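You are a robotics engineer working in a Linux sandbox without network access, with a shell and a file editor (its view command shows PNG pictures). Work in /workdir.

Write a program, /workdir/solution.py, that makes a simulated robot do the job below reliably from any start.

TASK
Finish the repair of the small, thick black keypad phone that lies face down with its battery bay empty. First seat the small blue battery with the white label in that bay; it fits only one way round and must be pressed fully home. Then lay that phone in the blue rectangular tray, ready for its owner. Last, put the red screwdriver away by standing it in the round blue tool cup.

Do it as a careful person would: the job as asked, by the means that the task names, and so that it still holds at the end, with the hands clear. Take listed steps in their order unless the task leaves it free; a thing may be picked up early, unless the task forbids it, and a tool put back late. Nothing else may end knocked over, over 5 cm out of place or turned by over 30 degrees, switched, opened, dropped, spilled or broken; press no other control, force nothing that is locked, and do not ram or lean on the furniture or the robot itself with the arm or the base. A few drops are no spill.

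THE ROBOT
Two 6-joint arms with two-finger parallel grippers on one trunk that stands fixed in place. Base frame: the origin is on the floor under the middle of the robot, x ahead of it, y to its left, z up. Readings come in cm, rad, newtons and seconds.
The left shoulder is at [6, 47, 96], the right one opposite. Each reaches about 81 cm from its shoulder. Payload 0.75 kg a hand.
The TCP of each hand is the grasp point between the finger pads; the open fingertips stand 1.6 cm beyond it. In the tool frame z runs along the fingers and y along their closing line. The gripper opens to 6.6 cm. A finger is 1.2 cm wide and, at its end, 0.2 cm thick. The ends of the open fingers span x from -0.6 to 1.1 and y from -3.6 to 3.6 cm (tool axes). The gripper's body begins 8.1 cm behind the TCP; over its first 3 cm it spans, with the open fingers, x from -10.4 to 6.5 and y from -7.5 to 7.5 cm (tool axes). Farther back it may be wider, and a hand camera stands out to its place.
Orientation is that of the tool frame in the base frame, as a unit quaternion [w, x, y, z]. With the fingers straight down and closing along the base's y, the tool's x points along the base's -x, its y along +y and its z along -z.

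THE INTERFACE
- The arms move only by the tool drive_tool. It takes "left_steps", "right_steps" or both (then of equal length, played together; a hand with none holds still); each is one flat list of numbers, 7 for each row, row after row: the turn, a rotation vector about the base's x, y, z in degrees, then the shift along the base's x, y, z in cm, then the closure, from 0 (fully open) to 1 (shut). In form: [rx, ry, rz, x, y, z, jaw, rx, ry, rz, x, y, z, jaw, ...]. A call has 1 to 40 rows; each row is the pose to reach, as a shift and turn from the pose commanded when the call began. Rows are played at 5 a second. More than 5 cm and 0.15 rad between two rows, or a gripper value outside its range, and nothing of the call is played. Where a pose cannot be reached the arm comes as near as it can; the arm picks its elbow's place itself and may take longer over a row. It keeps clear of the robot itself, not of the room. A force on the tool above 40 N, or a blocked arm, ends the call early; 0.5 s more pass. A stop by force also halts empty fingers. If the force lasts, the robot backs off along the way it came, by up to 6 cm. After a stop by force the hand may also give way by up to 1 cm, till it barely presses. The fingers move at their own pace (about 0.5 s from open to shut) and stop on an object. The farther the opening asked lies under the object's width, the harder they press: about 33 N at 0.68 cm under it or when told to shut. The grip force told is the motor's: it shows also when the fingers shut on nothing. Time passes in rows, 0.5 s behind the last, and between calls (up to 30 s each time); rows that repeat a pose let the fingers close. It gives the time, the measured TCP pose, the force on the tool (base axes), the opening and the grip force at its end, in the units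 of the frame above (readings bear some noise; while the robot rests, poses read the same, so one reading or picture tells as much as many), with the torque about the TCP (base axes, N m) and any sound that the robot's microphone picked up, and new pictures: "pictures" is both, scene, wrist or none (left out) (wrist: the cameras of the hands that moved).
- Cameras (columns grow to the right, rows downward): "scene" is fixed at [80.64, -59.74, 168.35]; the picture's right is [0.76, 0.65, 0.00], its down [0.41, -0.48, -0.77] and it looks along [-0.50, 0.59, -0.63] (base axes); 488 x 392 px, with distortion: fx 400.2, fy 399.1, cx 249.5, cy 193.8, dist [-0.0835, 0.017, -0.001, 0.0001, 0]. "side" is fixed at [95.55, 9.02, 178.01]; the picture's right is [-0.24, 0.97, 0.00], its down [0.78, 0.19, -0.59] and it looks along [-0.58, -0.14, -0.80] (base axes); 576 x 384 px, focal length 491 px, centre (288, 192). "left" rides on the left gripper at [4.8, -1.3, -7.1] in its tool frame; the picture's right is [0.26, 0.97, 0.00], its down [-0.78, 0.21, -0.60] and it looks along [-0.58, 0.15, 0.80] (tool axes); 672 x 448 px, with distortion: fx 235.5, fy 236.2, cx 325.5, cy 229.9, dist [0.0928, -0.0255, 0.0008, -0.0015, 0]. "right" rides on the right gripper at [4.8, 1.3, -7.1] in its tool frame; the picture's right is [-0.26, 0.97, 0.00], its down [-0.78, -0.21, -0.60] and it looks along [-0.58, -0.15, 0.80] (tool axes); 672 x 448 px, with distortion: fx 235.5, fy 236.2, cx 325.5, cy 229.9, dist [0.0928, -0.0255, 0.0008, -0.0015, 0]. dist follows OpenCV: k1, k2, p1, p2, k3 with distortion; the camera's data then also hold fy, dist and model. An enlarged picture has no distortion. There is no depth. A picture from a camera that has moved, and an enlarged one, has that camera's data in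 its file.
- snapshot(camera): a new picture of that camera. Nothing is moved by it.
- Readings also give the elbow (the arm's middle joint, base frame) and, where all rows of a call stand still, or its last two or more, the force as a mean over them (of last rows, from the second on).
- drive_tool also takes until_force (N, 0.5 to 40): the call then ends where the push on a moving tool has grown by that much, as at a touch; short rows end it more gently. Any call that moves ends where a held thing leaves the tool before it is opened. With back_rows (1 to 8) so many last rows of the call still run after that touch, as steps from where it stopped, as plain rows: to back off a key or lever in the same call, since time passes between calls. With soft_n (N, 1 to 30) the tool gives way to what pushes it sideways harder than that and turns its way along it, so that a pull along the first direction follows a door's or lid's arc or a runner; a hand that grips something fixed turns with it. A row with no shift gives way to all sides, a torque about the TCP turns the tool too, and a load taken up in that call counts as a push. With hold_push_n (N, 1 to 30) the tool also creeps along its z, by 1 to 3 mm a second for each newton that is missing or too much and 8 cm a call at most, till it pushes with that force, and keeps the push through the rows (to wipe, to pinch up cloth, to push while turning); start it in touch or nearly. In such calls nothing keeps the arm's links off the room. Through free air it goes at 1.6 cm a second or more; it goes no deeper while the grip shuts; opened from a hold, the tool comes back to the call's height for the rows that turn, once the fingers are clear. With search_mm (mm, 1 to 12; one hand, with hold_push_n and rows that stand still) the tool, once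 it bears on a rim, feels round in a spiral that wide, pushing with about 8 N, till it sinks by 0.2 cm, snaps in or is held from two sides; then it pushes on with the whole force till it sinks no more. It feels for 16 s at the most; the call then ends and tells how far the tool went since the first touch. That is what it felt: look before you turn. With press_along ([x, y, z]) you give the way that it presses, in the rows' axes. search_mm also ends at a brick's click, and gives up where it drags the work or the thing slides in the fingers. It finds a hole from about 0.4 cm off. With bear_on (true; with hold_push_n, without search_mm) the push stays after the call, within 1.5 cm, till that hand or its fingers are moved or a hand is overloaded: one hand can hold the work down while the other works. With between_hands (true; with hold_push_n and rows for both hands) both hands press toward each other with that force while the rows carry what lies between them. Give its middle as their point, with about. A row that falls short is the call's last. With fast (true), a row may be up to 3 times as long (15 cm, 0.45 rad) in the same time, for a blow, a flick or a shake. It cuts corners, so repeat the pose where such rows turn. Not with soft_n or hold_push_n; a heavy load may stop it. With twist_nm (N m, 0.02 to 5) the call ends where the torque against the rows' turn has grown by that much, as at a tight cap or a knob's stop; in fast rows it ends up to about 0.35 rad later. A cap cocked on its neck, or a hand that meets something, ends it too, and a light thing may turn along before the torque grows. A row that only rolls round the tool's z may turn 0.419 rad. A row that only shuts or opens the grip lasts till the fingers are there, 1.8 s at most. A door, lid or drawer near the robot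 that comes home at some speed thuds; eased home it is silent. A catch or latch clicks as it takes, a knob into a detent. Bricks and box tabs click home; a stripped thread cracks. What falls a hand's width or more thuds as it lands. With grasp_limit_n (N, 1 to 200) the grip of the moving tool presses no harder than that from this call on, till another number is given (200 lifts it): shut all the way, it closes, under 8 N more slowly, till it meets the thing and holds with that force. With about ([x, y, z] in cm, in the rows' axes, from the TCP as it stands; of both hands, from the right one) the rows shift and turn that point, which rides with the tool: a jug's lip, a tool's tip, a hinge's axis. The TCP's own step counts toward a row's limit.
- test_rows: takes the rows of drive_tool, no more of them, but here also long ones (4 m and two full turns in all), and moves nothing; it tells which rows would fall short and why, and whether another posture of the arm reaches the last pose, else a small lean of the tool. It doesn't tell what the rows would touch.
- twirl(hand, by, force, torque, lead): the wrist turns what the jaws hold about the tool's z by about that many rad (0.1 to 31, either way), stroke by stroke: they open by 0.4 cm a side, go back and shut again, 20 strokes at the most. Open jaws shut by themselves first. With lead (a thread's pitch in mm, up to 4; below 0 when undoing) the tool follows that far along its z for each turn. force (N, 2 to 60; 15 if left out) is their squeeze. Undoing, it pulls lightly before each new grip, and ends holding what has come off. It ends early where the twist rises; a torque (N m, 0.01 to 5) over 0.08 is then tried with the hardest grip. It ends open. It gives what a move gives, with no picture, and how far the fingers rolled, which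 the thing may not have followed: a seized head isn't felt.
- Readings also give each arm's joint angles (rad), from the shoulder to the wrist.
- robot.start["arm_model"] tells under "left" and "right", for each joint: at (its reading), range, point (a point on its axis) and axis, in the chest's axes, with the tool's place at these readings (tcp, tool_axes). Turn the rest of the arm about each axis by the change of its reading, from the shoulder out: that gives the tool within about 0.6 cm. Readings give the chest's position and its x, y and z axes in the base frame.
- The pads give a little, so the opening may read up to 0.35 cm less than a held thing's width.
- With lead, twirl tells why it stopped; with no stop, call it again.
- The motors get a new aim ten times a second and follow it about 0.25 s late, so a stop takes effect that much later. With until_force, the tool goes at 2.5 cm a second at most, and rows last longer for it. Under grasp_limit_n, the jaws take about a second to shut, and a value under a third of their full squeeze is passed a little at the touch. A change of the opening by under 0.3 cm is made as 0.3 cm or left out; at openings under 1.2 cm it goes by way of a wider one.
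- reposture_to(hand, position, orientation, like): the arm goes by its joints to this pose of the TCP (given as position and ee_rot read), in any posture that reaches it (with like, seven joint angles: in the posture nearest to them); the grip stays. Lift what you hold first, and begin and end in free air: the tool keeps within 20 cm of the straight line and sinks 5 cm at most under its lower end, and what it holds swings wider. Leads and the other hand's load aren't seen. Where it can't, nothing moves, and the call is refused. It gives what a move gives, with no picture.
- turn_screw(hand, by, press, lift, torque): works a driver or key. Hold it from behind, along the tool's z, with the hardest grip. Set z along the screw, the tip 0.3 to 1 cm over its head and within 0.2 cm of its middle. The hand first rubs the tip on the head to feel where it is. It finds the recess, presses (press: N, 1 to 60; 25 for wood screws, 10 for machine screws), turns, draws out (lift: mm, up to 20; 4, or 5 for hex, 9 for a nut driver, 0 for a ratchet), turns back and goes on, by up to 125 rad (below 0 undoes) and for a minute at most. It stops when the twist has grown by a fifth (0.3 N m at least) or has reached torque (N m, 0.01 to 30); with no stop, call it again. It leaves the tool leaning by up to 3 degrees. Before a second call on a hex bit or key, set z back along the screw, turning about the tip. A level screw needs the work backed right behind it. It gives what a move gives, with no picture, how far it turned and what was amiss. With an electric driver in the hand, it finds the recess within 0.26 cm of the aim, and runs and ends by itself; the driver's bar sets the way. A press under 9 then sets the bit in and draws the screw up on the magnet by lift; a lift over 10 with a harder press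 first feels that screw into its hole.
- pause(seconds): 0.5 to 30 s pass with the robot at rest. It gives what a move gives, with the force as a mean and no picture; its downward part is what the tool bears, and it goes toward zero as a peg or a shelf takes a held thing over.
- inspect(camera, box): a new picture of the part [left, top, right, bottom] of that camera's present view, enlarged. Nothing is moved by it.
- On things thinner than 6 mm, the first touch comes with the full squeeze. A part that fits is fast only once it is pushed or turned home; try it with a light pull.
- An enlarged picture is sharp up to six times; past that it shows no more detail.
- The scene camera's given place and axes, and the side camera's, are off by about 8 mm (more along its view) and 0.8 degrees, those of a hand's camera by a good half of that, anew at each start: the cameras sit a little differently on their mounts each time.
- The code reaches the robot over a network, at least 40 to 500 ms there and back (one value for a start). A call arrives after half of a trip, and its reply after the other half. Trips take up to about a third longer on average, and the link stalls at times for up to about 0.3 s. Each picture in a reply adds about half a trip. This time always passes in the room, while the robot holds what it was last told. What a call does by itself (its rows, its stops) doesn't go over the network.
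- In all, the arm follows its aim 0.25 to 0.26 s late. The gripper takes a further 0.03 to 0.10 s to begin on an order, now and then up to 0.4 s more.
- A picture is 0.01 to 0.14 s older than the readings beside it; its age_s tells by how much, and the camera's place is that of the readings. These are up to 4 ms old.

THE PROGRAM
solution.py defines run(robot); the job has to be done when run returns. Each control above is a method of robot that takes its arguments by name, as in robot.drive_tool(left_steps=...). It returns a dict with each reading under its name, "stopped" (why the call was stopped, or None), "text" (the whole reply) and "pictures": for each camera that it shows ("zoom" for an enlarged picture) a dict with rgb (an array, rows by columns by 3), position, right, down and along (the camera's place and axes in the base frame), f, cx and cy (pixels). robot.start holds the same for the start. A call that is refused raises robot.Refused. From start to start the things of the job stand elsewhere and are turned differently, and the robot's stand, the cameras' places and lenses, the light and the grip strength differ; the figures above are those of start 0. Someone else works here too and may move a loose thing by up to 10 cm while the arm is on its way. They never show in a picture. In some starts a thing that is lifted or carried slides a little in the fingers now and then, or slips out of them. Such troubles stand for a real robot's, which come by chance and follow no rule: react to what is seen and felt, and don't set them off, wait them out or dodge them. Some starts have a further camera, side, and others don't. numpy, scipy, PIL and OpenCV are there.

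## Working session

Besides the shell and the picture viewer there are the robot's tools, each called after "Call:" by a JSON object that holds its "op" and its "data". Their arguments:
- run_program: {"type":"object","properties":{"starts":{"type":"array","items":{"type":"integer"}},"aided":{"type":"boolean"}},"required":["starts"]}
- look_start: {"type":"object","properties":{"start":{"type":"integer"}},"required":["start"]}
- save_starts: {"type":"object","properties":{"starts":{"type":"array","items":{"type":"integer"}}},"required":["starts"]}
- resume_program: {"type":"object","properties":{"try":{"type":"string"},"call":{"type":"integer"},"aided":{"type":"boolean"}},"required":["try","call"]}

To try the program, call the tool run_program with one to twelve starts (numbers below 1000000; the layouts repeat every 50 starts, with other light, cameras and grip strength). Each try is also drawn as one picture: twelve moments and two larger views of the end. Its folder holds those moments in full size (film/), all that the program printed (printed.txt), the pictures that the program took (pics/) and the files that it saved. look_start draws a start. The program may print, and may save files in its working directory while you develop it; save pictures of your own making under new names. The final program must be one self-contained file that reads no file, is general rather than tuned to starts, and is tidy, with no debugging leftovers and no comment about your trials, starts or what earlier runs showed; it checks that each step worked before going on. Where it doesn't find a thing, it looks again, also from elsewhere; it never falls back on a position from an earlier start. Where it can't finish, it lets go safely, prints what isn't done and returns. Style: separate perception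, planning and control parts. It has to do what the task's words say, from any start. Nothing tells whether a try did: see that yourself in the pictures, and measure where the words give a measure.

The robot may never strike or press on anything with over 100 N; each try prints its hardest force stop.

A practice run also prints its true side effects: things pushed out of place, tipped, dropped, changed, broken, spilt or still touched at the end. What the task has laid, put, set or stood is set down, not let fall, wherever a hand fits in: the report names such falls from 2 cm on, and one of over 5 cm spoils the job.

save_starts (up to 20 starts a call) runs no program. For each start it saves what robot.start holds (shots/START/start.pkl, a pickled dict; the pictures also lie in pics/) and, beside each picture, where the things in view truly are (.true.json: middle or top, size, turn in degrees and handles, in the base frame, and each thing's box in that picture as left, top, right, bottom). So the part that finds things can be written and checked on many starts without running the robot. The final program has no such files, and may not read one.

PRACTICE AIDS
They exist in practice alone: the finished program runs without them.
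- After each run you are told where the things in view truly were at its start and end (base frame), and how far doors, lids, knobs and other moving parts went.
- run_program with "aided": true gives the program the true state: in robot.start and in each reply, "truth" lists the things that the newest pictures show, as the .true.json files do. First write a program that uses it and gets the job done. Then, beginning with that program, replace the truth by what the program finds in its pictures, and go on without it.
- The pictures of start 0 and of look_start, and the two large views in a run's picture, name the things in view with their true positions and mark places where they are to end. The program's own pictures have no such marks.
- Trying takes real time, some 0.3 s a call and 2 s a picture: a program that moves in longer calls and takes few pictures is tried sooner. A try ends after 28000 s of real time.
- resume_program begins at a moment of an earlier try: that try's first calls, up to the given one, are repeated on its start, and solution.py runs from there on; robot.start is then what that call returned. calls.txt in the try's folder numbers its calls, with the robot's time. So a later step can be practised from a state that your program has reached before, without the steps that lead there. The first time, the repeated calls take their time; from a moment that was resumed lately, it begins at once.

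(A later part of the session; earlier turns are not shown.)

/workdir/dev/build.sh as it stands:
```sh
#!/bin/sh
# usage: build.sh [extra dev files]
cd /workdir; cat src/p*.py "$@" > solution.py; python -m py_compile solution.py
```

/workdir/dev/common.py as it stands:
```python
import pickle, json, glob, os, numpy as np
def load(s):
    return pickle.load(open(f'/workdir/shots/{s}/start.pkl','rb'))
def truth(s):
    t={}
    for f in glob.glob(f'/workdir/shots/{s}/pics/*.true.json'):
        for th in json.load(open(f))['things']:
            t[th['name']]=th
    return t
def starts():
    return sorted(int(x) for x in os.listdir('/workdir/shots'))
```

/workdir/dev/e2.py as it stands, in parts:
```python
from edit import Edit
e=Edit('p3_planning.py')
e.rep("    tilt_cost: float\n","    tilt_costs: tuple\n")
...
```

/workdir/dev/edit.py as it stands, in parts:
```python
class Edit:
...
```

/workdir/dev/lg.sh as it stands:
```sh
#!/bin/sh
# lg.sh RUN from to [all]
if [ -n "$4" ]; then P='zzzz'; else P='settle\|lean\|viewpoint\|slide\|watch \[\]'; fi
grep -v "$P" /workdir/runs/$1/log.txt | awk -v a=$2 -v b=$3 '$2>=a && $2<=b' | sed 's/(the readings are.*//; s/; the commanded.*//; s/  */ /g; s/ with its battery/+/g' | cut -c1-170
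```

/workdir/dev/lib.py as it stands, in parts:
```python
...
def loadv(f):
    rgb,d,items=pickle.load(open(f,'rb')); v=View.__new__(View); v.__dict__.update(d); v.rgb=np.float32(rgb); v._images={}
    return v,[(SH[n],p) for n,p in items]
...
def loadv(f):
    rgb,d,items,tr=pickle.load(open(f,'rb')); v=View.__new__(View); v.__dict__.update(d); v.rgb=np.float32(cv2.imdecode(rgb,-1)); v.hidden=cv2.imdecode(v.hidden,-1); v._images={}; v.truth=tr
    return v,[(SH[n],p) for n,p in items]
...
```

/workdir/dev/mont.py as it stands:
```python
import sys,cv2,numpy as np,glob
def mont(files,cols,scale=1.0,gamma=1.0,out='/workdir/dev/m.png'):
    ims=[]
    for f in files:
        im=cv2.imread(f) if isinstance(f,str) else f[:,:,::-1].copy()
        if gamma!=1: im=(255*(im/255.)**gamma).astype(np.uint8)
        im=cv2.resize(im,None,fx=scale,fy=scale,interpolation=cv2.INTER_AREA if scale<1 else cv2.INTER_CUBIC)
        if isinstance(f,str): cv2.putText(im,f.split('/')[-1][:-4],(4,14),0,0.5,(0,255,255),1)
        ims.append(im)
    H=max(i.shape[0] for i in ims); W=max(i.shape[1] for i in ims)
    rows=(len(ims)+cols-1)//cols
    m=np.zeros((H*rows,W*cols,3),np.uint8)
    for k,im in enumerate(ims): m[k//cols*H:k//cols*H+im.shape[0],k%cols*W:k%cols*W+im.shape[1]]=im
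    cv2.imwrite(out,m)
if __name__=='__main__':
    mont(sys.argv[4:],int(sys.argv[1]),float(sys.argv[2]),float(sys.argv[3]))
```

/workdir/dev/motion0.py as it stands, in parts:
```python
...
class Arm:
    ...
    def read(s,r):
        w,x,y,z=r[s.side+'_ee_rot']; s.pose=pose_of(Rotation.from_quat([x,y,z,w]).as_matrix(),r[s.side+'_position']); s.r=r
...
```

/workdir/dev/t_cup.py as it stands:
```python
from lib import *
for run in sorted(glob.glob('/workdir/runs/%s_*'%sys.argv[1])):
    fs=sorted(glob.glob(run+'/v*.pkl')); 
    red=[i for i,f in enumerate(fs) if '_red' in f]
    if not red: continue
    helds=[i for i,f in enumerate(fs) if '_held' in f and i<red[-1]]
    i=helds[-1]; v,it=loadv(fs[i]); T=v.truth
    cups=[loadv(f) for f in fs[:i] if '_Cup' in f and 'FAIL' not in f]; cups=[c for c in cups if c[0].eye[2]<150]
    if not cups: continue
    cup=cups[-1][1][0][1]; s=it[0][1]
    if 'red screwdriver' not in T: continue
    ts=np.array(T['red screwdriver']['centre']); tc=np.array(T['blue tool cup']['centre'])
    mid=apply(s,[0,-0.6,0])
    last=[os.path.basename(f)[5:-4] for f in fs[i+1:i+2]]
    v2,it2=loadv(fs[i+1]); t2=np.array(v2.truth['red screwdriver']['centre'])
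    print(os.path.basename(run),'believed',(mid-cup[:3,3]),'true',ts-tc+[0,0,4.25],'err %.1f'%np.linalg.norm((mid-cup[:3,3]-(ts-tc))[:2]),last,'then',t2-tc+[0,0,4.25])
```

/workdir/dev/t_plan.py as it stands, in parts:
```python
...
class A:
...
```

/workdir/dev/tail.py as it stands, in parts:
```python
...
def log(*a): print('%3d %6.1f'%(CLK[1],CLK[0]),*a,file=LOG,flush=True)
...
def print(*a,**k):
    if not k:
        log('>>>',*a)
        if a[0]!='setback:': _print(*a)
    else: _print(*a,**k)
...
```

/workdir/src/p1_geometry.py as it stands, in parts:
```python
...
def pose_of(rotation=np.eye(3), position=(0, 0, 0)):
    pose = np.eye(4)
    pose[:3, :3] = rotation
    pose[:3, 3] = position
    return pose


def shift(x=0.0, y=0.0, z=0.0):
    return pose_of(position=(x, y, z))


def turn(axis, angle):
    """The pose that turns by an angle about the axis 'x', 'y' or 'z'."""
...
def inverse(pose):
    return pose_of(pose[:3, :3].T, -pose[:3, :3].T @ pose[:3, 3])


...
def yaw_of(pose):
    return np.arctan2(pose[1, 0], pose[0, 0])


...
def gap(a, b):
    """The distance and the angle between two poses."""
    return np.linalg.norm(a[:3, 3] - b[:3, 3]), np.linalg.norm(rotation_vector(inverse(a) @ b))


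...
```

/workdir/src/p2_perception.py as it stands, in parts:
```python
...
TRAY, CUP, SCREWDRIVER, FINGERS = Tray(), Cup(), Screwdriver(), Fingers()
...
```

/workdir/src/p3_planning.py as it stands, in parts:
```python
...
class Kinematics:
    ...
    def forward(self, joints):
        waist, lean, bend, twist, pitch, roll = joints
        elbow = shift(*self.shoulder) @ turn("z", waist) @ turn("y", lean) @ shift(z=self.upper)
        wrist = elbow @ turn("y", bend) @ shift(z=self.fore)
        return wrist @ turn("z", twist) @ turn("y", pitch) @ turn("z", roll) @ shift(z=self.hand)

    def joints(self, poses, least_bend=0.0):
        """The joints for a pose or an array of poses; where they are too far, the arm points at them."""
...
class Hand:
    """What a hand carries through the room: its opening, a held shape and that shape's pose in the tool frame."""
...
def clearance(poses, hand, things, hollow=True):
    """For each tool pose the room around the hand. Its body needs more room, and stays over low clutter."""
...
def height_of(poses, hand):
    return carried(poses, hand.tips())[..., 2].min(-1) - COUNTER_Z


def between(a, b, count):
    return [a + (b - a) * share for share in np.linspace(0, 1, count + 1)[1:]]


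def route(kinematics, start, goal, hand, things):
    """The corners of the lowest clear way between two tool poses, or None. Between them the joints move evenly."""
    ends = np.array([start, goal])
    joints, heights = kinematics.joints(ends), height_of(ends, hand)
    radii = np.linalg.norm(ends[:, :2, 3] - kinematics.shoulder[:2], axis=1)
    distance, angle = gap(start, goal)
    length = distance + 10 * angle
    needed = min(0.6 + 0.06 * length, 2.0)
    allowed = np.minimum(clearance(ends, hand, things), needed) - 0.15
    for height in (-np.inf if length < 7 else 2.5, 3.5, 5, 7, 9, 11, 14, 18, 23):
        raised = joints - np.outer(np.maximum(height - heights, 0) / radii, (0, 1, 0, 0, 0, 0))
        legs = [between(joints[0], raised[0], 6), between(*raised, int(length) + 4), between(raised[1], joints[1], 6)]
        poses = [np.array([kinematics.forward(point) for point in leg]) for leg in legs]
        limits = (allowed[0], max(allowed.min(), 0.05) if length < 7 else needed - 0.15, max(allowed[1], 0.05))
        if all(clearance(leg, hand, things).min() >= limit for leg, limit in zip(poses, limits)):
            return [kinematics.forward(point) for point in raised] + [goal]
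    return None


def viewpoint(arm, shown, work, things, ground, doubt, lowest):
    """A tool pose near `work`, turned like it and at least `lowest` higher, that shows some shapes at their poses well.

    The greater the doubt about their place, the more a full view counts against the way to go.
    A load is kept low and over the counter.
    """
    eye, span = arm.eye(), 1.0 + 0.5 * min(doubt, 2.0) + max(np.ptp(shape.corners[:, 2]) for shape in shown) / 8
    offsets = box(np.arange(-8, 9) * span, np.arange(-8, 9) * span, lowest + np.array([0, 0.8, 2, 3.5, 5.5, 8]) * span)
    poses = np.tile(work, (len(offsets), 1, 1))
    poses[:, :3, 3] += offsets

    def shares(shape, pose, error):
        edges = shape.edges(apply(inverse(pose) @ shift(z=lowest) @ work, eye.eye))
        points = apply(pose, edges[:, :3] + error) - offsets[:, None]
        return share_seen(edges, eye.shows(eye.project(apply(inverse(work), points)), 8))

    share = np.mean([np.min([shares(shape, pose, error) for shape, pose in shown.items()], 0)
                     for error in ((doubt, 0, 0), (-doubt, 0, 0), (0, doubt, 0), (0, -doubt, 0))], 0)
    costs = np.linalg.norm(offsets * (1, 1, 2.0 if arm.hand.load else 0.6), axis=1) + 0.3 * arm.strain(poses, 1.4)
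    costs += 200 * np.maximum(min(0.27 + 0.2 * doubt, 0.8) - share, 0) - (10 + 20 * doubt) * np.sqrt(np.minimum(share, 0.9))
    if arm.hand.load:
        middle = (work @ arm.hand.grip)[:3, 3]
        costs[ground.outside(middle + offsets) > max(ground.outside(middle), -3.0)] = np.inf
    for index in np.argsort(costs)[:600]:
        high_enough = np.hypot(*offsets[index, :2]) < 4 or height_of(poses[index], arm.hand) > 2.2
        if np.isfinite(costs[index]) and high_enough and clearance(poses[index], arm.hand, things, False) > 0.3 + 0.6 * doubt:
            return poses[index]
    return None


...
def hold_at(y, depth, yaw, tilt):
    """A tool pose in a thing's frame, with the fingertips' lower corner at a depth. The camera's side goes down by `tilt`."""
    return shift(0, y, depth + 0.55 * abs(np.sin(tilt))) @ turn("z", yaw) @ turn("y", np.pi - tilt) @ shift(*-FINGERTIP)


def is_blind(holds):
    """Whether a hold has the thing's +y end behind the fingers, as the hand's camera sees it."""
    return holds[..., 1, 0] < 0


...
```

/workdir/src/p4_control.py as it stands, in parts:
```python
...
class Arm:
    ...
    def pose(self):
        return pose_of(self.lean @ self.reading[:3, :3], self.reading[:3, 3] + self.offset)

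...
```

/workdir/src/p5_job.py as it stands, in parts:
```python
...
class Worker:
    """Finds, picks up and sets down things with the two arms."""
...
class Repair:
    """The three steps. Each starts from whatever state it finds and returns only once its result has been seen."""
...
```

```bash
cd /workdir/dev; ./lg.sh 027_start101 255 720 | cut -c1-150 | head -150; python t_cup.py 027
```

```text
167 255.4 LET GO
168 257.6 PLAN screwdriver right cost 1.9 y -4.4 tilt -18 roll 0 cam +1 goal tilt 80
170 262.6 travel right [ 46.14 -16.38 95.61] err [ 0.12 0.05 -0.02] 1.4 q [0.53 0.73 0.96 0.3 1.45 1.54]
171 262.6 v058_Screwd doubt 2.046755836224837 sup 0.89 seen 1.00 delta [ 0.64 -0.09 -0.76 -1.72 0.22 -6.26] TRUE err (0.1 0.4 -1.2) foot 89.9
173 262.6 v059_Cup doubt 2.0 sup 0.96 seen 1.00 delta [0.03 0.03 0.06 0.01 0.2 1.12] TRUE err (-0.2 -1.3 93.0) foot 90.0
176 262.6 v060_Tray doubt 2.0 sup 0.86 seen 1.00 delta [-0. -0. 0. 0.03 -0.04 -0.01] TRUE err (-0.3 -1.7 -179.7) foot 90.0
176 262.6 PLAN screwdriver right cost 1.9 y -4.4 tilt -18 roll 0 cam +1 goal tilt 80
178 267.7 travel right [ 46.17 -16.23 93.11] err [-0.09 -0.03 -0.07] 0.4 q [0.55 0.73 1.07 0.27 1.32 1.6 ]
179 267.7 v061_Screwd doubt 0.8 sup 0.98 seen 0.89 delta [-0.11 -0.06 0.1 0.7 0.04 0.24] TRUE err (-0.0 0.4 -1.0) foot 89.9
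185 276.4 GRIP 0.7
188 279.6 v062_held sup 0.87 seen 0.85 delta [ 0.23 -0.1 0.04 0.83 -0.04 -0.29]
188 279.6 PLAN screwdriver right cost 1.5 y -4.3 tilt -17 roll 0 cam +1 goal tilt 81
189 289.3 travel right [ 47.17 4.43 102.99] err [0.1 0.16 0.11] 3.1 q [ 1.13 0.88 0.99 -1.58 0.89 1.75]
190 289.3 v063_Cup doubt 4.628906339290335 sup 0.97 seen 1.00 delta [-0.22 1.22 0.5 0.23 -0.91 -2.5 ] TRUE err (-0.5 1.4 84.5) foot 90.0
191 289.3 v064_held sup 0.73 seen 0.84 delta [-0.14 -0.84 2.72 36.06 -0.24 0.84]
191 289.3 >>> setback: no grip brings the screwdriver there
192 295.5 travel right [37.48 -5.85 94.32] err [-0.1 -0.06 -0.07] 2.4 q [ 1.06 0.82 0.9 -0.38 1.48 1.62]
193 295.5 v065_held sup 0.75 seen 0.84 delta [ 0. -0.01 0.09 0.88 -0.01 -0.03]
199 305.8 LET GO
201 309.4 PLAN screwdriver right cost 2.0 y -4.4 tilt -18 roll 0 cam +1 goal tilt 80
203 315.4 travel right [38.21 -6.3 95.61] err [ 0.08 -0.12 0.37] 1.5 q [0.8 0.87 0.73 0.27 1.63 1.32]
204 315.4 v066_Screwd doubt 2.104790827711344 sup 0.89 seen 1.00 delta [ 0.26 -0.1 -0.03 0.49 -0.01 -3.48] TRUE err (-0.1 0.7 -1.4) foot 89.9
206 315.4 v067_Cup doubt 2.0 sup 0.96 seen 1.00 delta [-0. 0. 0.01 -0. 0.13 1.45] TRUE err (-0.2 -1.3 92.1) foot 90.0
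209 315.4 v068_Tray doubt 2.0 sup 0.86 seen 1.00 delta [-0. -0.01 0. -0.01 0.03 0.02] TRUE err (-0.3 -1.7 -179.7) foot 90.0
209 315.4 PLAN screwdriver right cost 2.0 y -4.4 tilt -18 roll 0 cam +1 goal tilt 80
211 320.3 travel right [38.3 -6.42 93.11] err [ 0.12 -0.1 -0.13] 0.2 q [0.79 0.87 0.84 0.28 1.52 1.32]
212 320.3 v069_Screwd doubt 0.8 sup 0.88 seen 0.89 delta [-0.13 0.01 0.09 0.53 0.02 -0.17] TRUE err (-0.1 0.6 -1.6) foot 89.9
219 330.3 GRIP 0.69
221 332.1 v070_held sup 0.73 seen 0.86 delta [ 0.03 -0.26 0.08 0.91 -0. -0.55]
221 332.1 PLAN screwdriver right cost 1.6 y -4.2 tilt -17 roll 0 cam +1 goal tilt 81
222 341.4 travel right [ 43.74 2.58 102.9 ] err [ 0.11 0.42 -0.47] 2.8 q [ 1.18 0.79 1.17 -1.63 0.95 1.87]
223 341.4 v071_Cup doubt 4.865834042567432 sup 0.99 seen 1.00 delta [ 0.23 0.19 0.89 0.09 -1.54 1.4 ] TRUE err (-0.5 1.6 88.4) foot 90.0
224 341.4 v072_held sup 0.80 seen 0.86 delta [-0.12 -0.96 2.75 38.06 -0.33 1.05]
224 341.4 >>> setback: no grip brings the screwdriver there
225 348.4 travel right [37.29 -7.75 94.33] err [-0.12 -0.39 0.38] 2.3 q [ 1.05 0.74 1.03 -0.41 1.43 1.63]
226 348.4 v073_held sup 0.71 seen 0.86 delta [-0.02 -0.11 0.03 -1.01 0.05 0.29]
233 360.7 LET GO
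236 373.0 travel right [ 25. -40.88 113. ] err [0.52 0.17 1.14] 2.3 q [ 0.3 -0.26 1.55 0.02 1.87 0.28]
238 373.0 v074_Cup doubt 2.0 sup 0.97 seen 1.00 delta [ 0.02 -0. 0.05 -0.13 0.24 1.79] TRUE err (-0.2 -1.3 91.8) foot 90.0
241 373.0 v075_Screwd doubt 2.0 sup 0.85 seen 1.00 delta [-0.25 0.32 -0.31 0.68 0.21 -0.98] TRUE err (-0.3 -1.5 0.6) foot 89.9
242 373.0 v076_Screwd doubt 2.0 sup 0.84 seen 1.00 delta [ 0.04 -4.49 -0.01 -0.2 4.59 -175.48] TRUE err (0.6 -1.3 1.5) foot 89.9
242 373.0 PLAN screwdriver right cost 1.9 y -4.4 tilt -18 roll 0 cam +1 goal tilt 80
244 386.3 travel right [38.51 -8.89 95.61] err [0.04 0.02 0.17] 0.5 q [0.76 0.8 0.86 0.28 1.59 1.28]
245 386.3 v077_Screwd doubt 2.0650053251860707 sup 0.87 seen 1.00 delta [ 0.47 0.27 -0.09 -0.28 0.03 -1.36] TRUE err (0.0 0.6 -0.7) foot 89.9
247 386.3 v078_Cup doubt 2.0 sup 0.99 seen 1.00 delta [ 0.04 0.01 0.04 -0.07 -0.02 -0.89] TRUE err (-0.2 -1.3 86.9) foot 90.0
250 386.3 v079_Tray doubt 2.0 sup 0.86 seen 1.00 delta [ 0. -0.01 0.01 -0.01 -0.03 -0. ] TRUE err (-0.3 -1.7 -179.7) foot 90.0
250 386.3 PLAN screwdriver right cost 1.9 y -4.4 tilt -18 roll 0 cam +1 goal tilt 80
252 391.4 travel right [38.43 -8.44 93.11] err [-0.02 -0.15 0.33] 0.4 q [0.76 0.8 0.93 0.28 1.49 1.29]
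253 391.4 v080_Screwd doubt 0.8 sup 0.90 seen 0.89 delta [-0.08 0.03 0.07 0.34 -0. -0.17] TRUE err (-0.1 0.5 0.5) foot 89.9
260 401.4 GRIP 0.72
263 404.8 v081_held sup 0.70 seen 0.85 delta [-0.01 0.06 0.1 1.07 -0.01 -0.69]
263 404.8 PLAN screwdriver right cost 1.4 y -4.4 tilt -17 roll 0 cam +1 goal tilt 81
264 413.4 travel right [ 47.12 1.46 103.08] err [0.09 0.31 0.28] 2.7 q [ 1.12 0.8 1.13 -1.63 0.91 1.84]
265 413.4 v082_Cup doubt 4.485037982446258 sup 0.82 seen 0.84 delta [ 0.03 1.77 0.88 0.04 -1.32 -1.55] TRUE err (-0.3 2.0 85.5) foot 90.0
266 413.4 v083_held sup 0.70 seen 0.85 delta [-0.05 -1.01 2.91 38.09 -0.31 0.93]
266 413.4 >>> setback: no grip brings the screwdriver there
267 420.2 travel right [37.46 -7.85 94.31] err [-0.19 -0.25 0.1 ] 2.3 q [ 1.05 0.75 1.01 -0.41 1.45 1.65]
268 420.2 v084_held sup 0.76 seen 0.76 delta [-0.02 0.58 -0.09 -3.96 0.03 1.18]
273 429.8 FORCE right [-4.0, -0.6, 15.3]
274 431.9 LET GO
278 445.4 travel right [ 25. -40.88 113. ] err [0.72 0.28 1.02] 1.9 q [ 0.3 -0.26 1.55 0.01 1.86 0.32]
280 445.4 v085_Cup doubt 2.0 sup 0.96 seen 1.00 delta [-0. -0.03 0. -0.21 0.05 0.3 ] TRUE err (-0.2 -1.3 92.3) foot 90.0
283 445.4 v086_Screwd doubt 2.0 sup 0.83 seen 1.00 delta [ 0.26 -0.23 0.23 -0.17 0.24 -0.31] TRUE err (0.3 -1.3 1.4) foot 89.9
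284 445.4 v087_Screwd doubt 2.0 sup 0.83 seen 1.00 delta [ 0.04 -4.44 0.03 0.02 4.2 -174.93] TRUE err (0.6 -1.3 1.7) foot 89.9
284 445.4 PLAN screwdriver right cost 1.9 y -4.4 tilt -18 roll 0 cam +1 goal tilt 80
286 458.7 travel right [39.02 -9.14 95.61] err [-0.17 -0.27 0.07] 0.5 q [0.74 0.78 0.9 0.28 1.55 1.31]
287 458.7 v088_Screwd doubt 2.043542863556646 sup 0.89 seen 1.00 delta [ 0.28 0.28 -0.03 -0.17 0.09 -0.52] TRUE err (-0.1 0.5 0.9) foot 89.9
289 458.7 v089_Cup doubt 2.0 sup 0.99 seen 1.00 delta [ 0.05 0.03 0.06 0.02 -0.04 0.45] TRUE err (-0.1 -1.3 90.8) foot 90.0
292 458.7 v090_Tray doubt 2.0 sup 0.86 seen 1.00 delta [-0. 0. -0. 0.03 -0.06 -0.03] TRUE err (-0.3 -1.7 -179.7) foot 90.0
292 458.7 PLAN screwdriver right cost 1.9 y -4.4 tilt -18 roll 0 cam +1 goal tilt 80
294 463.9 travel right [38.9 -8.77 93.11] err [-0. 0.02 0.05] 0.3 q [0.75 0.81 0.93 0.28 1.49 1.31]
295 463.9 v091_Screwd doubt 0.8 sup 0.90 seen 0.89 delta [-0.07 0.02 0.04 0.36 -0. -0.25] TRUE err (-0.2 0.4 1.2) foot 89.9
301 472.7 GRIP 0.75
304 476.2 v092_held sup 0.73 seen 0.85 delta [ 0.05 -0.01 0.11 0.99 -0.02 -0.42]
304 476.2 PLAN screwdriver right cost 1.4 y -4.4 tilt -17 roll 0 cam +1 goal tilt 81
305 484.9 travel right [ 47.15 1.42 103.1 ] err [0.06 0.08 0.08] 2.6 q [ 1.12 0.81 1.13 -1.63 0.93 1.85]
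306 484.9 v093_Cup doubt 4.457486858921649 sup 0.73 seen 0.88 delta [ 0.09 2.05 0.96 0.12 -1.26 -0.65] TRUE err (-0.2 2.2 86.4) foot 90.0
307 484.9 v094_held sup 0.72 seen 0.84 delta [-0.08 -1.02 3.05 38.52 -0.3 0.96]
307 484.9 >>> setback: no grip brings the screwdriver there
308 491.6 travel right [37.55 -7.9 94.19] err [-0.15 -0.26 0.22] 2.1 q [ 1.05 0.76 1.01 -0.41 1.45 1.67]
309 491.6 v095_held sup 0.77 seen 0.75 delta [-0.01 0.52 -0.18 -4.66 0.05 1.27]
311 496.9 FORCE right [9.2, 17.1, 11.1]
313 499.8 FORCE right [0.9, 5.1, 16.2]
314 501.9 LET GO
317 514.1 travel right [ 25. -40.88 113. ] err [0.6 0.32 1.15] 2.2 q [ 0.3 -0.26 1.55 0.02 1.87 0.33]
319 514.1 v096_Cup doubt 2.0 sup 0.96 seen 1.00 delta [ 0.03 0.02 0.07 -0.04 0.29 0.73] TRUE err (-0.2 -1.3 91.9) foot 90.0
322 514.1 v097_Screwd doubt 2.0 sup 0.83 seen 1.00 delta [ 0.25 -0.22 0.24 -0.13 0.3 -0.1 ] TRUE err (0.2 -1.3 1.3) foot 89.9
323 514.1 v098_Screwd doubt 2.0 sup 0.82 seen 1.00 delta [ -0.27 -4.07 0.22 -0.02 0.34 178.19] TRUE err (0.4 -1.3 1.4) foot 89.9
323 514.1 PLAN screwdriver right cost 1.9 y -4.4 tilt -18 roll 0 cam +1 goal tilt 80
325 527.4 travel right [39.04 -9.2 95.61] err [-0.04 -0.34 -0.04] 0.4 q [0.73 0.78 0.91 0.29 1.54 1.34]
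326 527.4 v099_Screwd doubt 2.0353310943449263 sup 0.86 seen 1.00 delta [ 0.22 0.29 -0.06 -0.31 0.09 0.05] TRUE err (-0.1 0.5 1.4) foot 89.9
328 527.4 v100_Cup doubt 2.0 sup 0.99 seen 1.00 delta [ 0.01 -0.01 0.01 -0.06 -0.04 0.54] TRUE err (-0.2 -1.3 92.0) foot 90.0
331 527.4 v101_Tray doubt 2.0 sup 0.86 seen 1.00 delta [ 0. -0. 0.01 -0.01 -0.03 -0. ] TRUE err (-0.3 -1.7 -179.7) foot 90.0
331 527.4 PLAN screwdriver right cost 1.9 y -4.4 tilt -18 roll 0 cam +1 goal tilt 80
333 532.4 travel right [38.91 -8.83 93.11] err [-0.12 0.05 0.05] 0.3 q [0.75 0.8 0.95 0.29 1.48 1.33]
334 532.4 v102_Screwd doubt 0.8 sup 0.90 seen 0.89 delta [-0.09 0.02 0.07 0.33 -0.01 0.03] TRUE err (-0.2 0.4 1.3) foot 89.9
339 539.9 GRIP 0.73
342 543.3 v103_held sup 0.74 seen 0.85 delta [ 0.15 0.03 0.06 1.01 -0.02 -0.68]
342 543.3 PLAN screwdriver right cost 1.4 y -4.4 tilt -17 roll 0 cam +1 goal tilt 81
343 552.4 travel right [ 44.05 1.42 103.08] err [ 0.01 0.16 -0.04] 2.7 q [ 1.18 0.77 1.2 -1.62 0.98 1.87]
344 552.4 v104_Cup doubt 4.8970648443020774 sup 0.74 seen 1.00 delta [ 0.04 2.27 1.01 0.29 -1.26 -2.78] TRUE err (-0.2 2.5 84.2) foot 90.0
345 552.4 v105_held sup 0.72 seen 0.84 delta [-0.1 -0.87 2.76 36.31 -0.45 1.47]
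345 552.4 >>> setback: no grip brings the screwdriver there
346 559.0 travel right [37.5 -7.91 94.36] err [-0.18 -0.11 0.39] 2.0 q [ 1.04 0.75 0.99 -0.37 1.46 1.65]
347 559.0 v106_held sup 0.70 seen 0.84 delta [ 0.03 -0.03 0.11 0.01 0.03 0.14]
353 568.9 LET GO
356 581.2 travel right [ 25. -40.88 113. ] err [0.72 0.26 1.16] 2.2 q [ 0.3 -0.26 1.55 0.02 1.87 0.33]
358 581.2 v107_Cup doubt 2.0 sup 0.97 seen 1.00 delta [0.06 0.03 0.06 0.08 0.01 0.38] TRUE err (-0.1 -1.3 92.3) foot 90.0
361 581.2 v108_Screwd doubt 2.0 sup 0.83 seen 1.00 delta [ 0.23 -0.21 0.21 -0.16 0.1 -0.23] TRUE err (0.3 -1.4 1.6) foot 89.9
362 581.2 v109_Screwd doubt 2.0 sup 0.83 seen 1.00 delta [ 0.06 -4.46 0.02 -0.06 4.16 -174.82] TRUE err (0.5 -1.4 1.6) foot 89.9
362 581.2 PLAN screwdriver right cost 1.9 y -4.4 tilt -18 roll 0 cam +1 goal tilt 80
364 594.5 travel right [38.51 -8.76 95.61] err [-0.28 -0.29 0.17] 0.6 q [0.75 0.77 0.91 0.28 1.54 1.34]
365 594.5 v110_Screwd doubt 2.0539087041774473 sup 0.88 seen 1.00 delta [ 0.27 0.25 -0.06 -0.42 0.02 0.27] TRUE err (-0.0 0.4 1.8) foot 89.9
367 594.5 v111_Cup doubt 2.0 sup 0.97 seen 1.00 delta [ 0.07 0.02 0.1 -0.11 0.13 0.5 ] TRUE err (-0.1 -1.3 90.9) foot 90.0
370 594.5 v112_Tray doubt 2.0 sup 0.86 seen 1.00 delta [-0. -0. 0. 0.01 0.01 0.02] TRUE err (-0.3 -1.7 -179.7) foot 90.0
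370 594.5 PLAN screwdriver right cost 1.9 y -4.4 tilt -18 roll 0 cam +1 goal tilt 80
372 599.7 travel right [38.44 -8.35 93.11] err [ 0.03 -0.03 0.1 ] 0.3 q [0.76 0.8 0.94 0.29 1.48 1.33]
373 599.7 v113_Screwd doubt 0.8 sup 0.89 seen 0.89 delta [-0.1 0.07 0.05 0.36 0.01 -0.42] TRUE err (-0.2 0.4 1.1) foot 89.9
379 608.5 GRIP 0.76
382 611.9 v114_held sup 0.70 seen 0.85 delta [ 0.06 0.03 0.12 1.33 -0.02 -0.55]
382 611.9 PLAN screwdriver right cost 1.4 y -4.4 tilt -17 roll 0 cam +1 goal tilt 81
383 620.5 travel right [ 47.16 1.41 103.1 ] err [-0.01 0.3 0.01] 2.6 q [ 1.12 0.81 1.12 -1.63 0.93 1.84]
384 620.5 v115_Cup doubt 4.472065964090733 sup 0.73 seen 0.89 delta [ 0.09 2.1 0.96 0.26 -1.2 -1.55] TRUE err (-0.2 2.3 85.5) foot 90.0
385 620.5 v116_held sup 0.72 seen 0.84 delta [-0.11 -0.98 2.95 38.36 -0.39 1.17]
385 620.5 PLAN screwdriver right cost 11.5 y -4.7 tilt 22 roll 0 cam +1 goal tilt 98
386 625.5 travel right [ 48.76 3.82 103.29] err [ 0.1 -0.07 -0.16] 0.7 q [ 1.12 1. 0.99 -2. 1.1 2.12]
387 625.5 v117_Cup_FAIL doubt 3.980389696934556
389 625.5 v118_Cup doubt 2.0 sup 0.97 seen 1.00 delta [ 0.05 0.02 0.1 -0.15 0.42 0.05] TRUE err (-0.2 -1.3 92.0) foot 90.0
391 629.1 travel right [ 42.03 7.18 105.29] err [0.01 0.13 0.39] 0.5 q [ 1.26 1. 0.9 -1.89 1.2 1.99]
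392 629.1 v119_Cup_FAIL doubt 5.22748960561908
394 629.1 v120_Cup doubt 2.0 sup 0.97 seen 1.00 delta [ 0.09 0.03 0.12 -0.17 0.02 1.45] TRUE err (-0.1 -1.3 91.2) foot 90.0
396 632.8 travel right [ 42.03 10.24 107.29] err [ 0.06 0.09 -0.16] 0.6 q [ 1.28 1.11 0.64 -1.81 1.17 1.81]
397 632.8 v121_Cup_FAIL doubt 5.482529271875274
399 632.8 v122_Cup doubt 2.0 sup 0.99 seen 1.00 delta [ 0.03 -0. 0.07 -0.29 0.32 -1.18] TRUE err (-0.2 -1.3 87.5) foot 90.0
401 640.4 travel right [37.52 -3.9 94.29] err [-0.08 -0.43 0.02] 2.9 q [ 1.09 0.91 0.74 -0.41 1.58 1.67]
402 640.4 v123_held sup 0.70 seen 0.84 delta [ 0. -0.07 0.1 0.05 -0.04 0.35]
407 649.5 FORCE right [2.7, 9.8, 12.1]
408 650.8 FORCE right [-0.7, 4.2, 12.2]
408 650.8 LET GO
412 665.0 travel right [ 25. -40.88 113. ] err [0.78 0.15 0.91] 2.3 q [ 0.3 -0.25 1.55 0.01 1.87 0.33]
412 665.0 >>> setback: the cup cannot be seen from near
414 665.0 v124_Cup doubt 2.0 sup 1.00 seen 1.00 delta [ 0.01 0.01 -0.02 0.09 -0.34 -1.52] TRUE err (-0.2 -1.3 87.3) foot 90.0
414 665.0 PLAN screwdriver right cost 2.7 y -4.4 tilt -18 roll 0 cam +1 goal tilt 80
417 677.2 travel right [38.15 -4.25 95.61] err [-0.17 -0.08 0.05] 0.6 q [0.82 0.94 0.61 0.29 1.67 1.37]
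418 677.2 v125_Screwd doubt 2.039470373577234 sup 0.91 seen 1.00 delta [ 0.29 -0.26 -0. -0.39 0.08 -3.87] TRUE err (-0.1 0.6 1.3) foot 89.9
420 677.2 v126_Cup doubt 2.0 sup 1.00 seen 1.00 delta [ 0.04 -0. 0.06 -0.25 0.18 -1.44] TRUE err (-0.2 -1.3 87.3) foot 90.0
423 677.2 v127_Tray doubt 2.0 sup 0.86 seen 1.00 delta [-0. -0. 0. 0. -0.01 -0. ] TRUE err (-0.3 -1.7 -179.7) foot 90.0
423 677.2 PLAN screwdriver right cost 2.5 y -4.4 tilt -18 roll 0 cam +1 goal tilt 80
425 681.8 travel right [38.3 -4.41 93.11] err [ 0.03 -0.06 -0.73] 0.3 q [0.81 0.93 0.73 0.29 1.55 1.4 ]
426 681.8 v128_Screwd doubt 0.8 sup 0.86 seen 0.87 delta [-0.18 0.03 0.05 0.48 0.02 -0.27] TRUE err (-0.2 0.5 1.1) foot 89.9
027_start101 believed [ 1.18  0.51 16.42] true [ 0.9   1.2  15.65] err 0.7 ['Cup'] then [0.   0.5  4.85]
027_start104 believed [ 1.57 -0.41 15.79] true [ 1.3   0.4  14.85] err 0.9 ['Cup'] then [-0.1   0.    4.85]
027_start109 believed [ 0.61 -1.13 15.26] true [ 1.4  -2.1  15.25] err 1.3 ['Cup'] then [ 1.   -2.4   5.95]
027_start113 believed [ 0.96 -0.56 16.48] true [ 0.8  -0.6  15.95] err 0.2 ['Cup'] then [ 0.1  -0.2   4.85]
027_start121 believed [ 0.79 -0.41 16.18] true [ 0.4   0.2  16.05] err 0.7 ['Cup'] then [0.2  0.2  4.85]
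027_start126 believed [ 0.87 -1.48 15.22] true [ 1.3  -2.2  15.75] err 0.8 ['Cup'] then [ 1.1  -2.3   5.95]
027_start131 believed [-0.32  1.02 14.86] true [-0.7   0.6  15.65] err 0.6 ['Cup'] then [-1.    1.7   5.65]
027_start136 believed [ 1.49 -0.39 16.25] true [ 0.8   0.1  16.15] err 0.8 ['Cup'] then [-0.1  -0.2   4.85]
027_start140 believed [ 1.15 -1.14 16.05] true [ 1.9   0.1  16.15] err 1.5 ['Cup'] then [-0.3   0.1   4.85]
027_start147 believed [ 1.45  0.46 16.09] true [ 1.3   0.7  15.45] err 0.3 ['Cup'] then [2.1  0.   5.75]
027_start150 believed [ 0.91 -1.07 15.04] true [ 1.3  -2.3  14.75] err 1.3 ['Cup'] then [-0.6  -0.1   4.85]
027_start198 believed [ 0.88 -0.25 15.66] true [ 1.5  -0.5  14.95] err 0.7 ['Cup'] then [1.9  0.   5.65]
```

```bash
cd /workdir/dev; cat lib.py; cat t_plan.py; sed -n 186,192p ../runs/027_start101/calls.txt | cut -c1-300; ls ../runs/027_start101 | head -20
```

```text
import glob
for f in sorted(glob.glob('/workdir/src/p*.py')): exec(compile(open(f).read(),f,'exec'))
import pickle, json, os, sys, time
from mont import mont
np.set_printoptions(suppress=True,precision=2,linewidth=170)
def overlay(view,items,g=0.7):
    im=(255*(view.rgb/255.)**g).astype(np.uint8).copy()
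    im[view.hidden>0]=im[view.hidden>0]//2+np.uint8([0,50,0])
    for (shape,pose),c in zip(items,[(255,0,0),(255,255,0),(0,255,0),(0,255,255),(255,0,255)]*9):
        e=shape.edges(apply(inverse(pose),view.eye))
        for u in view.project(apply(pose,e[:,:3])):
            if abs(u).max()<3000: cv2.circle(im,(int(u[0]*16),int(u[1]*16)),12,c,-1,cv2.LINE_AA,4)
    return im
NAMES={'battery':'blue battery','phone':'keypad phone','tray':'blue parts tray','cup':'blue tool cup','screwdriver':'red screwdriver'}
def true_pose(t,shape):
    t=t.get(NAMES[shape.name])
    return None if t is None else flat_pose(*t['centre'][:2],np.radians(t['yaw']))@shift(z=shape.rest_height)
SH={s.name:s for s in (BATTERY,PHONE,LOADED_PHONE,TRAY,CUP,SCREWDRIVER)}
def loadv(f):
    rgb,d,items=pickle.load(open(f,'rb')); v=View.__new__(View); v.__dict__.update(d); v.rgb=np.float32(rgb); v._images={}
    return v,[(SH[n],p) for n,p in items]
def P6(p): return np.r_[p[:3,3],np.degrees(rotation_vector(p))]
SH={type(s).__name__:s for s in (BATTERY,PHONE,PHONE_BACK,LOADED_PHONE,TRAY,CUP,SCREWDRIVER)}
def loadv(f):
    rgb,d,items,tr=pickle.load(open(f,'rb')); v=View.__new__(View); v.__dict__.update(d); v.rgb=np.float32(cv2.imdecode(rgb,-1)); v.hidden=cv2.imdecode(v.hidden,-1); v._images={}; v.truth=tr
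    return v,[(SH[n],p) for n,p in items]
def detail(v,sh,pose,width=None,g=0.7):
    im=(255*(v.rgb/255.)**g).astype(np.uint8).copy(); im[v.hidden>0]=im[v.hidden>0]//2+np.uint8([0,50,0])
    m=measure_edges(sh,v,pose,width or sh.search_widths[-1])
    if m is None: return im
    pts,nor,tg,found,rad=m[:5]; px=v.project(apply(pose,pts)); miss=np.sum((px-tg)*nor,1)/rad
    for u,f,mm in zip(px,found,miss):
        c=(0,255,0) if f and abs(mm)<0.45 else (255,160,0) if f else (255,0,0)
        cv2.circle(im,(int(u[0]*16),int(u[1]*16)),24,c,-1,cv2.LINE_AA,4)
    return im
from lib import *
from common import *
class A:
    def __init__(s,start,side): s.side=side; s.kinematics=Kinematics(start,side); s.hand=Hand()
    def strain(s,p,slack=1.0): return s.kinematics.strain(p,slack)
def desc(p):
    if p is None: return 'none'
    h=p.hold; tip=apply(h,FINGERTIP); tilt=-np.degrees(np.arcsin(h[2,0]))
    return '%s %.1f y%.1f t%.0f'%(p.arm.side[0],p.cost,tip[1],tilt)
def layout(s):
    t=truth(s); T={sh:true_pose(t,sh) for sh in (BATTERY,PHONE,TRAY,CUP,SCREWDRIVER)}
    if T[BATTERY] is None: T[BATTERY]=flat_pose(49,-13,-np.pi/2)
    return T
if __name__=='__main__':
  d=load(0); arms=[A(d,x) for x in ('left','right')]
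  for s in range(int(sys.argv[1]),int(sys.argv[2])):
    T=layout(s); t0=time.time()
    ground=Ground(T)
    out='%d: '%s
    direct=onward_cost(arms,PHONE,T); spot,c=plan_detour(arms,PHONE,T,ground)
    out+='direct %.1f detour %.1f '%(direct,c)
    if c+1<direct:
        out+='[%s to (%.0f,%.0f,%.0f)] '%(desc(plan_transfer(arms,PHONE,on_counter(spot),T)),*spot[:2,3],np.degrees(yaw_of(spot))); T[PHONE]=spot
    out+='bat[%s] pho[%s] '%(desc(plan_transfer(arms,BATTERY,IN_BAY,T)),desc(plan_transfer(arms,PHONE,IN_TRAY,T)))
    T=without(T,PHONE,BATTERY)
    direct=onward_cost(arms,SCREWDRIVER,T); spot,c=plan_detour(arms,SCREWDRIVER,T,ground)
    out+='| direct %.1f detour %.1f '%(direct,c)
    if c+1.5<direct:
        out+='[%s to (%.0f,%.0f,%.0f)] '%(desc(plan_transfer(arms,SCREWDRIVER,on_counter(spot),T)),*spot[:2,3],np.degrees(yaw_of(spot))); T[SCREWDRIVER]=spot
    p=plan_transfer(arms,SCREWDRIVER,IN_CUP,T)
    out+='scr[%s]'%desc(p)
    if p: out+=' tool %.0f'%np.degrees(np.arccos(-(p.goal@p.hold)[2,2]))
    print(out,'%.0fs'%(time.time()-t0),flush=True)
186 278.2 s drive_tool
187 279.6 s drive_tool
188 279.7 s inspect
189 289.3 s drive_tool
190 289.4 s inspect
191 289.6 s inspect
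192 295.5 s drive_tool
calls.txt
film
film.png
log.txt
pics
printed.txt
solution.py
v001_Batter.pkl
v002_Phone_FAIL.pkl
v003_Tray.pkl
v004_Tray.pkl
v005_Cup.pkl
v006_Screwd.pkl
v007_Screwd.pkl
v008_Phone.pkl
v009_Batter.pkl
v010_Cup.pkl
v011_Tray.pkl
v012_Tray.pkl
v013_Batter.pkl
```

```bash
cd /workdir/dev; cat > t_dip.py <<'E'
from lib import *
from common import *
from t_plan import A
d=load(0); arm=A(d,'right'); k=arm.kinematics
q0=np.array([0.55,0.73,1.07,0.27,1.32,1.6]); q1=np.array([1.13,0.88,0.99,-1.58,0.89,1.75])
a=k.forward(q0); b=k.forward(q1)
hold=hold_at(-4.3,-0.45,np.pi/2,np.radians(-17))
for yaw in (np.pi/2,-np.pi/2):
    hold=hold_at(-4.3,-0.45,yaw,np.radians(-17))
    if not is_blind(hold): break
hand=Hand(0.7,SCREWDRIVER,inverse(hold))
a=shift(z=2-height_of(a,hand))@a
print(height_of(a,hand),height_of(b,hand))
c=route(k,a,b,hand,{})
js=[k.joints(p) for p in [a]+c]
for u,v in zip(js,js[1:]):
    print([round(float(height_of(k.forward(q),hand)),1) for q in between(u,v,12)])
E
python t_dip.py
```

```text
2.0 2.8523300833985274
[2.0, 2.1, 2.1, 2.2, 2.2, 2.3, 2.3, 2.3, 2.4, 2.4, 2.5, 2.5]
[-0.1, -2.2, -3.7, -4.6, -5.0, -4.8, -4.2, -3.2, -1.9, -0.4, 1.3, 2.9]
[2.9, 2.9, 2.9, 2.9, 2.9, 2.9, 2.9, 2.9, 2.9, 2.9, 2.9, 2.9]
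```

```bash
cd /workdir/dev; cat edit.py; cat > e.py <<'E'
from edit import *
e=Edit('p3_planning.py')
s=open('/workdir/src/p3_planning.py').read()
a=s.index('def route('); b=s.index('def viewpoint(')
new='''def route(kinematics, start, goal, hand, things):
    """The corners of the lowest clear way between two tool poses, or None. Between them the joints move evenly."""
    def poses_at(points):
        return np.array([kinematics.forward(point) for point in points])

    def room(poses):
        return np.minimum(clearance(poses, hand, things), height_of(poses, hand))

    distance, angle = gap(start, goal)
    length = distance + 10 * angle
    joints = np.linspace(kinematics.joints(start), kinematics.joints(goal), 2 + int(angle / 0.5) * bool(hand.load))
    stations = poses_at(joints)
    heights, radii = height_of(stations, hand), np.linalg.norm(stations[:, :2, 3] - kinematics.shoulder[:2], axis=1)
    needed = min(0.6 + 0.06 * length, 2.0)
    allowed = np.minimum(room(stations[[0, -1]]), needed) - 0.15
    limits = (allowed[0], max(allowed.min(), 0.05) if length < 7 else needed - 0.15, max(allowed[1], 0.05))
    for height in (-np.inf if length < 7 else 2.5, 3.5, 5, 7, 9, 11, 14, 18, 23):
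        raised = joints - np.outer(np.maximum(height - heights, 0) / radii, (0, 1, 0, 0, 0, 0))
        across = [point for a, b in zip(raised, raised[1:]) for point in between(a, b, int(length / (len(raised) - 1)) + 4)]
        legs = (between(joints[0], raised[0], 6), across, between(raised[-1], joints[-1], 6))
        if all(room(poses_at(leg)).min() >= limit for leg, limit in zip(legs, limits)):
            return [*poses_at(raised), goal]
    return None


'''
open('/workdir/src/p3_planning.py','w').write(s[:a]+new+s[b:])
E
python e.py; python t_dip.py; python - <<'E'
import json
print(json.dumps([t for t in json.load(open('/workdir/shots/0/pics/000_scene.true.json')) ][:3] if isinstance(json.load(open('/workdir/shots/0/pics/000_scene.true.json')),list) else json.load(open('/workdir/shots/0/pics/000_scene.true.json')))[:1500])
E
```

```text
class Edit:
    def __init__(s,p): s.p='/workdir/src/'+p; s.s=open(s.p).read()
    def rep(s,a,b):
        assert s.s.count(a)==1,(s.s.count(a),a); s.s=s.s.replace(a,b)
    def span(s,a,b,new):
        i=s.s.index(a); j=len(s.s) if b is None else s.s.index(b,i+1); s.s=s.s[:i]+new+s.s[j:]
    def save(s): open(s.p,'w').write(s.s)
2.0 2.8523300833985274
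[2.0, 2.1, 2.1, 2.2, 2.2, 2.3, 2.3, 2.3, 2.4, 2.4, 2.5, 2.5]
[2.4, 2.3, 2.2, 2.1, 2.1, 2.1, 2.1, 2.1, 2.2, 2.3, 2.4, 2.6]
[2.4, 2.3, 2.2, 2.2, 2.1, 2.1, 2.1, 2.2, 2.2, 2.3, 2.4, 2.5]
[2.4, 2.3, 2.2, 2.2, 2.2, 2.1, 2.1, 2.2, 2.2, 2.3, 2.3, 2.4]
[2.3, 2.3, 2.3, 2.3, 2.2, 2.2, 2.3, 2.3, 2.3, 2.3, 2.4, 2.4]
[2.5, 2.5, 2.6, 2.6, 2.7, 2.7, 2.8, 2.8, 2.8, 2.8, 2.8, 2.9]
[2.9, 2.9, 2.9, 2.9, 2.9, 2.9, 2.9, 2.9, 2.9, 2.9, 2.9, 2.9]
{"time_s": 0.0, "things": [{"name": "keypad phone", "centre": [35.6, -0.6, 90.7], "size": [5.2, 12.2, 1.4], "yaw": -27.0, "tilt": 0, "foot_top_z": [90.0, 91.4], "box": [250, 231, 297, 258]}, {"name": "blue parts tray", "centre": [42.2, 27.0, 91.7], "size": [10.0, 14.0, 3.5], "yaw": -168.0, "tilt": 0, "foot_top_z": [90.0, 93.5], "box": [325, 179, 373, 224]}, {"name": "red screwdriver", "centre": [50.7, 13.3, 90.5], "size": [1.0, 10.3, 0.9], "yaw": -97.0, "tilt": 1, "foot_top_z": [89.9, 91.0], "box": [333, 231, 364, 252]}, {"name": "blue tool cup", "centre": [63.6, 13.1, 94.3], "size": [7.6, 7.4, 8.5], "yaw": 93.0, "tilt": 0, "foot_top_z": [90.0, 98.5], "box": [378, 234, 417, 279]}, {"name": "swivel cap", "centre": [44.9, 14.0, 90.6], "moves": "turns", "axis": [0.99, -0.11, -0.02], "pivot": [45.0, 14.0, 90.6], "now": -0.0, "shut_open": [0.0, 360.0]}, {"name": "silver middle frame", "centre": [54.6, 36.2, 90.3], "size": [7.7, 16.1, 0.6], "yaw": -2.0, "tilt": 0, "foot_top_z": [90.0, 90.5], "box": [376, 189, 422, 226]}, {"name": "torch box lid", "centre": [67.6, -41.6, 95.3], "handles": [[67.0, -36.5, 94.8]], "moves": "turns", "axis": [0.99, 0.11, 0.0], "pivot": [68.1, -46.6, 94.6], "now": -0.0, "shut_open": [0.0, 105.0]}, {"name": "old screen", "centre": [61.1, -31.5, 90.1], "size": [7.2, 15.8, 0.2], "yaw": -91.0, "tilt": 0, "foot_top_z": [90.0, 90.2], "box":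 [237, 365, 251, 397]}, {"name": "white glue tube", "centre": [62.0, -31.1, 91.4], "size": [4.7, 2.0, 9.3], "yaw": -78.0, "
```

```bash
cd /workdir/dev; cat > t_end.py <<'E'
from lib import *
for run in sorted(glob.glob('/workdir/runs/%s_*'%sys.argv[1])):
    fs=sorted(glob.glob(run+'/v*_red.pkl'))
    if not fs: continue
    T=loadv(fs[-1])[0].truth
    s=T['red screwdriver']; c=T['blue tool cup']
    print(os.path.basename(run),np.array(s['centre'])-c['centre']+[0,0,4.25],s['tilt'],s['foot_top_z'],s['size'],T['swivel cap']['axis'])
E
python t_end.py 027; python t_end.py 021
cat > exp_cup.py <<'E'

Repair.seat_battery=lambda s:None
Repair.lay_phone=lambda s:None
def SD(arm,tag,things=None):
    for cam in ('scene',arm.side):
        r=arm.robot.snapshot(camera=cam)
    s=TRUTH['red screwdriver']; c=TRUTH['blue tool cup']; cap=TRUTH['swivel cap']
    ax=np.array(cap['axis']); ax=ax*np.sign(ax[2]); mid=np.array(s['centre'])-c['centre']+[0,0,4.25]
    head=yaw_of(pose_of(np.column_stack([arm.pose[:3,2],arm.pose[:3,1],arm.pose[:3,0]])))
    R=turn('z',-head)[:3,:3]
    log('SD',tag,'tip',R@(mid-5.15*ax),'foot %.1f'%(s['foot_top_z'][0]-90),'lean %.0f'%np.degrees(np.arccos(min(ax[2],1))),'ax',R@ax,'rim',(R@(mid+ax*(8.5-mid[2])/ax[2]))[:2],'cup',c['centre'][:2],c['tilt'],'F',r[arm.side+'_wrist_force'] if arm.side+'_wrist_force' in r else '')
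_lg=Worker.let_go
def lg(w,arm,spare):
    if arm.hand.load is SCREWDRIVER and (arm.pose@arm.hand.grip)[2,1]<-0.7:
        SD(arm,'down'); _lg(w,arm,spare); SD(arm,'open'); arm.robot.pause(seconds=2); SD(arm,'wait')
    else: _lg(w,arm,spare)
Worker.let_go=lg
_sic=Repair.seen_in_cup
def sic(s):
    SD(s.worker.astray.get(SCREWDRIVER) or s.worker.arms[0],'back'); return _sic(s)
Repair.seen_in_cup=sic
E
./build.sh dev/tail.py dev/exp_cup.py
```

```text
027_start101 [0.   0.5  4.85] 51 [90.6, 99.2] [1.0, 10.3, 0.9] [0.95, -0.31, 0.0]
027_start104 [0.1  0.   4.85] 106 [90.5, 99.3] [1.0, 10.3, 0.9] [0.95, -0.31, 0.0]
027_start109 [ 1.   -2.4   5.95] 81 [90.8, 101.2] [1.0, 10.3, 0.9] [0.95, -0.31, 0.0]
027_start113 [ 0.   -0.2   4.85] 52 [90.6, 99.2] [1.0, 10.3, 0.9] [0.95, -0.31, 0.0]
027_start121 [0.1  0.3  4.85] 62 [90.5, 99.3] [1.0, 10.3, 0.9] [0.95, -0.31, 0.0]
027_start126 [ 1.1  -2.3   5.95] 79 [90.8, 101.1] [1.0, 10.3, 0.9] [0.95, -0.31, 0.0]
027_start131 [-0.9   1.7   5.65] 108 [90.7, 100.7] [1.0, 10.3, 0.9] [0.95, -0.31, 0.0]
027_start136 [-0.1  -0.2   4.85] 128 [90.6, 99.2] [1.0, 10.3, 0.9] [0.95, -0.31, 0.0]
027_start140 [-0.3   0.1   4.85] 54 [90.5, 99.3] [1.0, 10.3, 0.9] [0.95, -0.31, 0.0]
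027_start147 [2.1  0.   5.75] 75 [90.7, 100.9] [1.0, 10.3, 0.9] [0.95, -0.31, 0.0]
027_start150 [-0.6  -0.1   4.85] 64 [90.5, 99.4] [1.0, 10.3, 0.9] [0.95, -0.31, 0.0]
027_start198 [1.9  0.   5.65] 68 [90.7, 100.6] [1.0, 10.3, 0.9] [0.95, -0.31, 0.0]
021_start100 [ 0.9  -1.8   5.65] 69 [90.7, 100.7] [1.0, 10.3, 0.9] [0.95, -0.31, 0.0]
021_start101 [-0.1  -0.1   4.85] 104 [90.5, 99.3] [1.0, 10.3, 0.9] [0.95, -0.31, 0.0]
021_start102 [0.1  0.   4.85] 55 [90.5, 99.3] [1.0, 10.3, 0.9] [0.95, -0.31, 0.0]
021_start104 [-0.2  -0.3   4.85] 51 [90.6, 99.2] [1.0, 10.3, 0.9] [0.95, -0.31, 0.0]
021_start112 [0.2  0.3  4.85] 66 [90.5, 99.4] [1.0, 10.3, 0.9] [0.95, -0.31, 0.0]
021_start115 [0.1  0.2  4.85] 60 [90.5, 99.3] [1.0, 10.3, 0.9] [0.95, -0.31, 0.0]
021_start122 [ 0.6  -2.3   5.85] 81 [90.7, 101.0] [1.0, 10.3, 0.9] [0.95, -0.31, 0.0]
021_start131 [-0.1  -0.2   4.85] 123 [90.5, 99.3] [1.0, 10.3, 0.9] [0.95, -0.31, 0.0]
021_start133 [0.1  0.   4.85] 67 [90.5, 99.4] [1.0, 10.3, 0.9] [0.95, -0.31, 0.0]
021_start135 [ 0.   -0.1   4.85] 51 [90.6, 99.2] [1.0, 10.3, 0.9] [0.95, -0.31, 0.0]
021_start138 [ 0.8  -1.8   5.65] 69 [90.7, 100.7] [1.0, 10.3, 0.9] [0.95, -0.31, 0.0]
021_start148 [ 1.7  -0.8   5.65] 72 [90.7, 100.7] [1.0, 10.3, 0.9] [0.95, -0.31, 0.0]
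```

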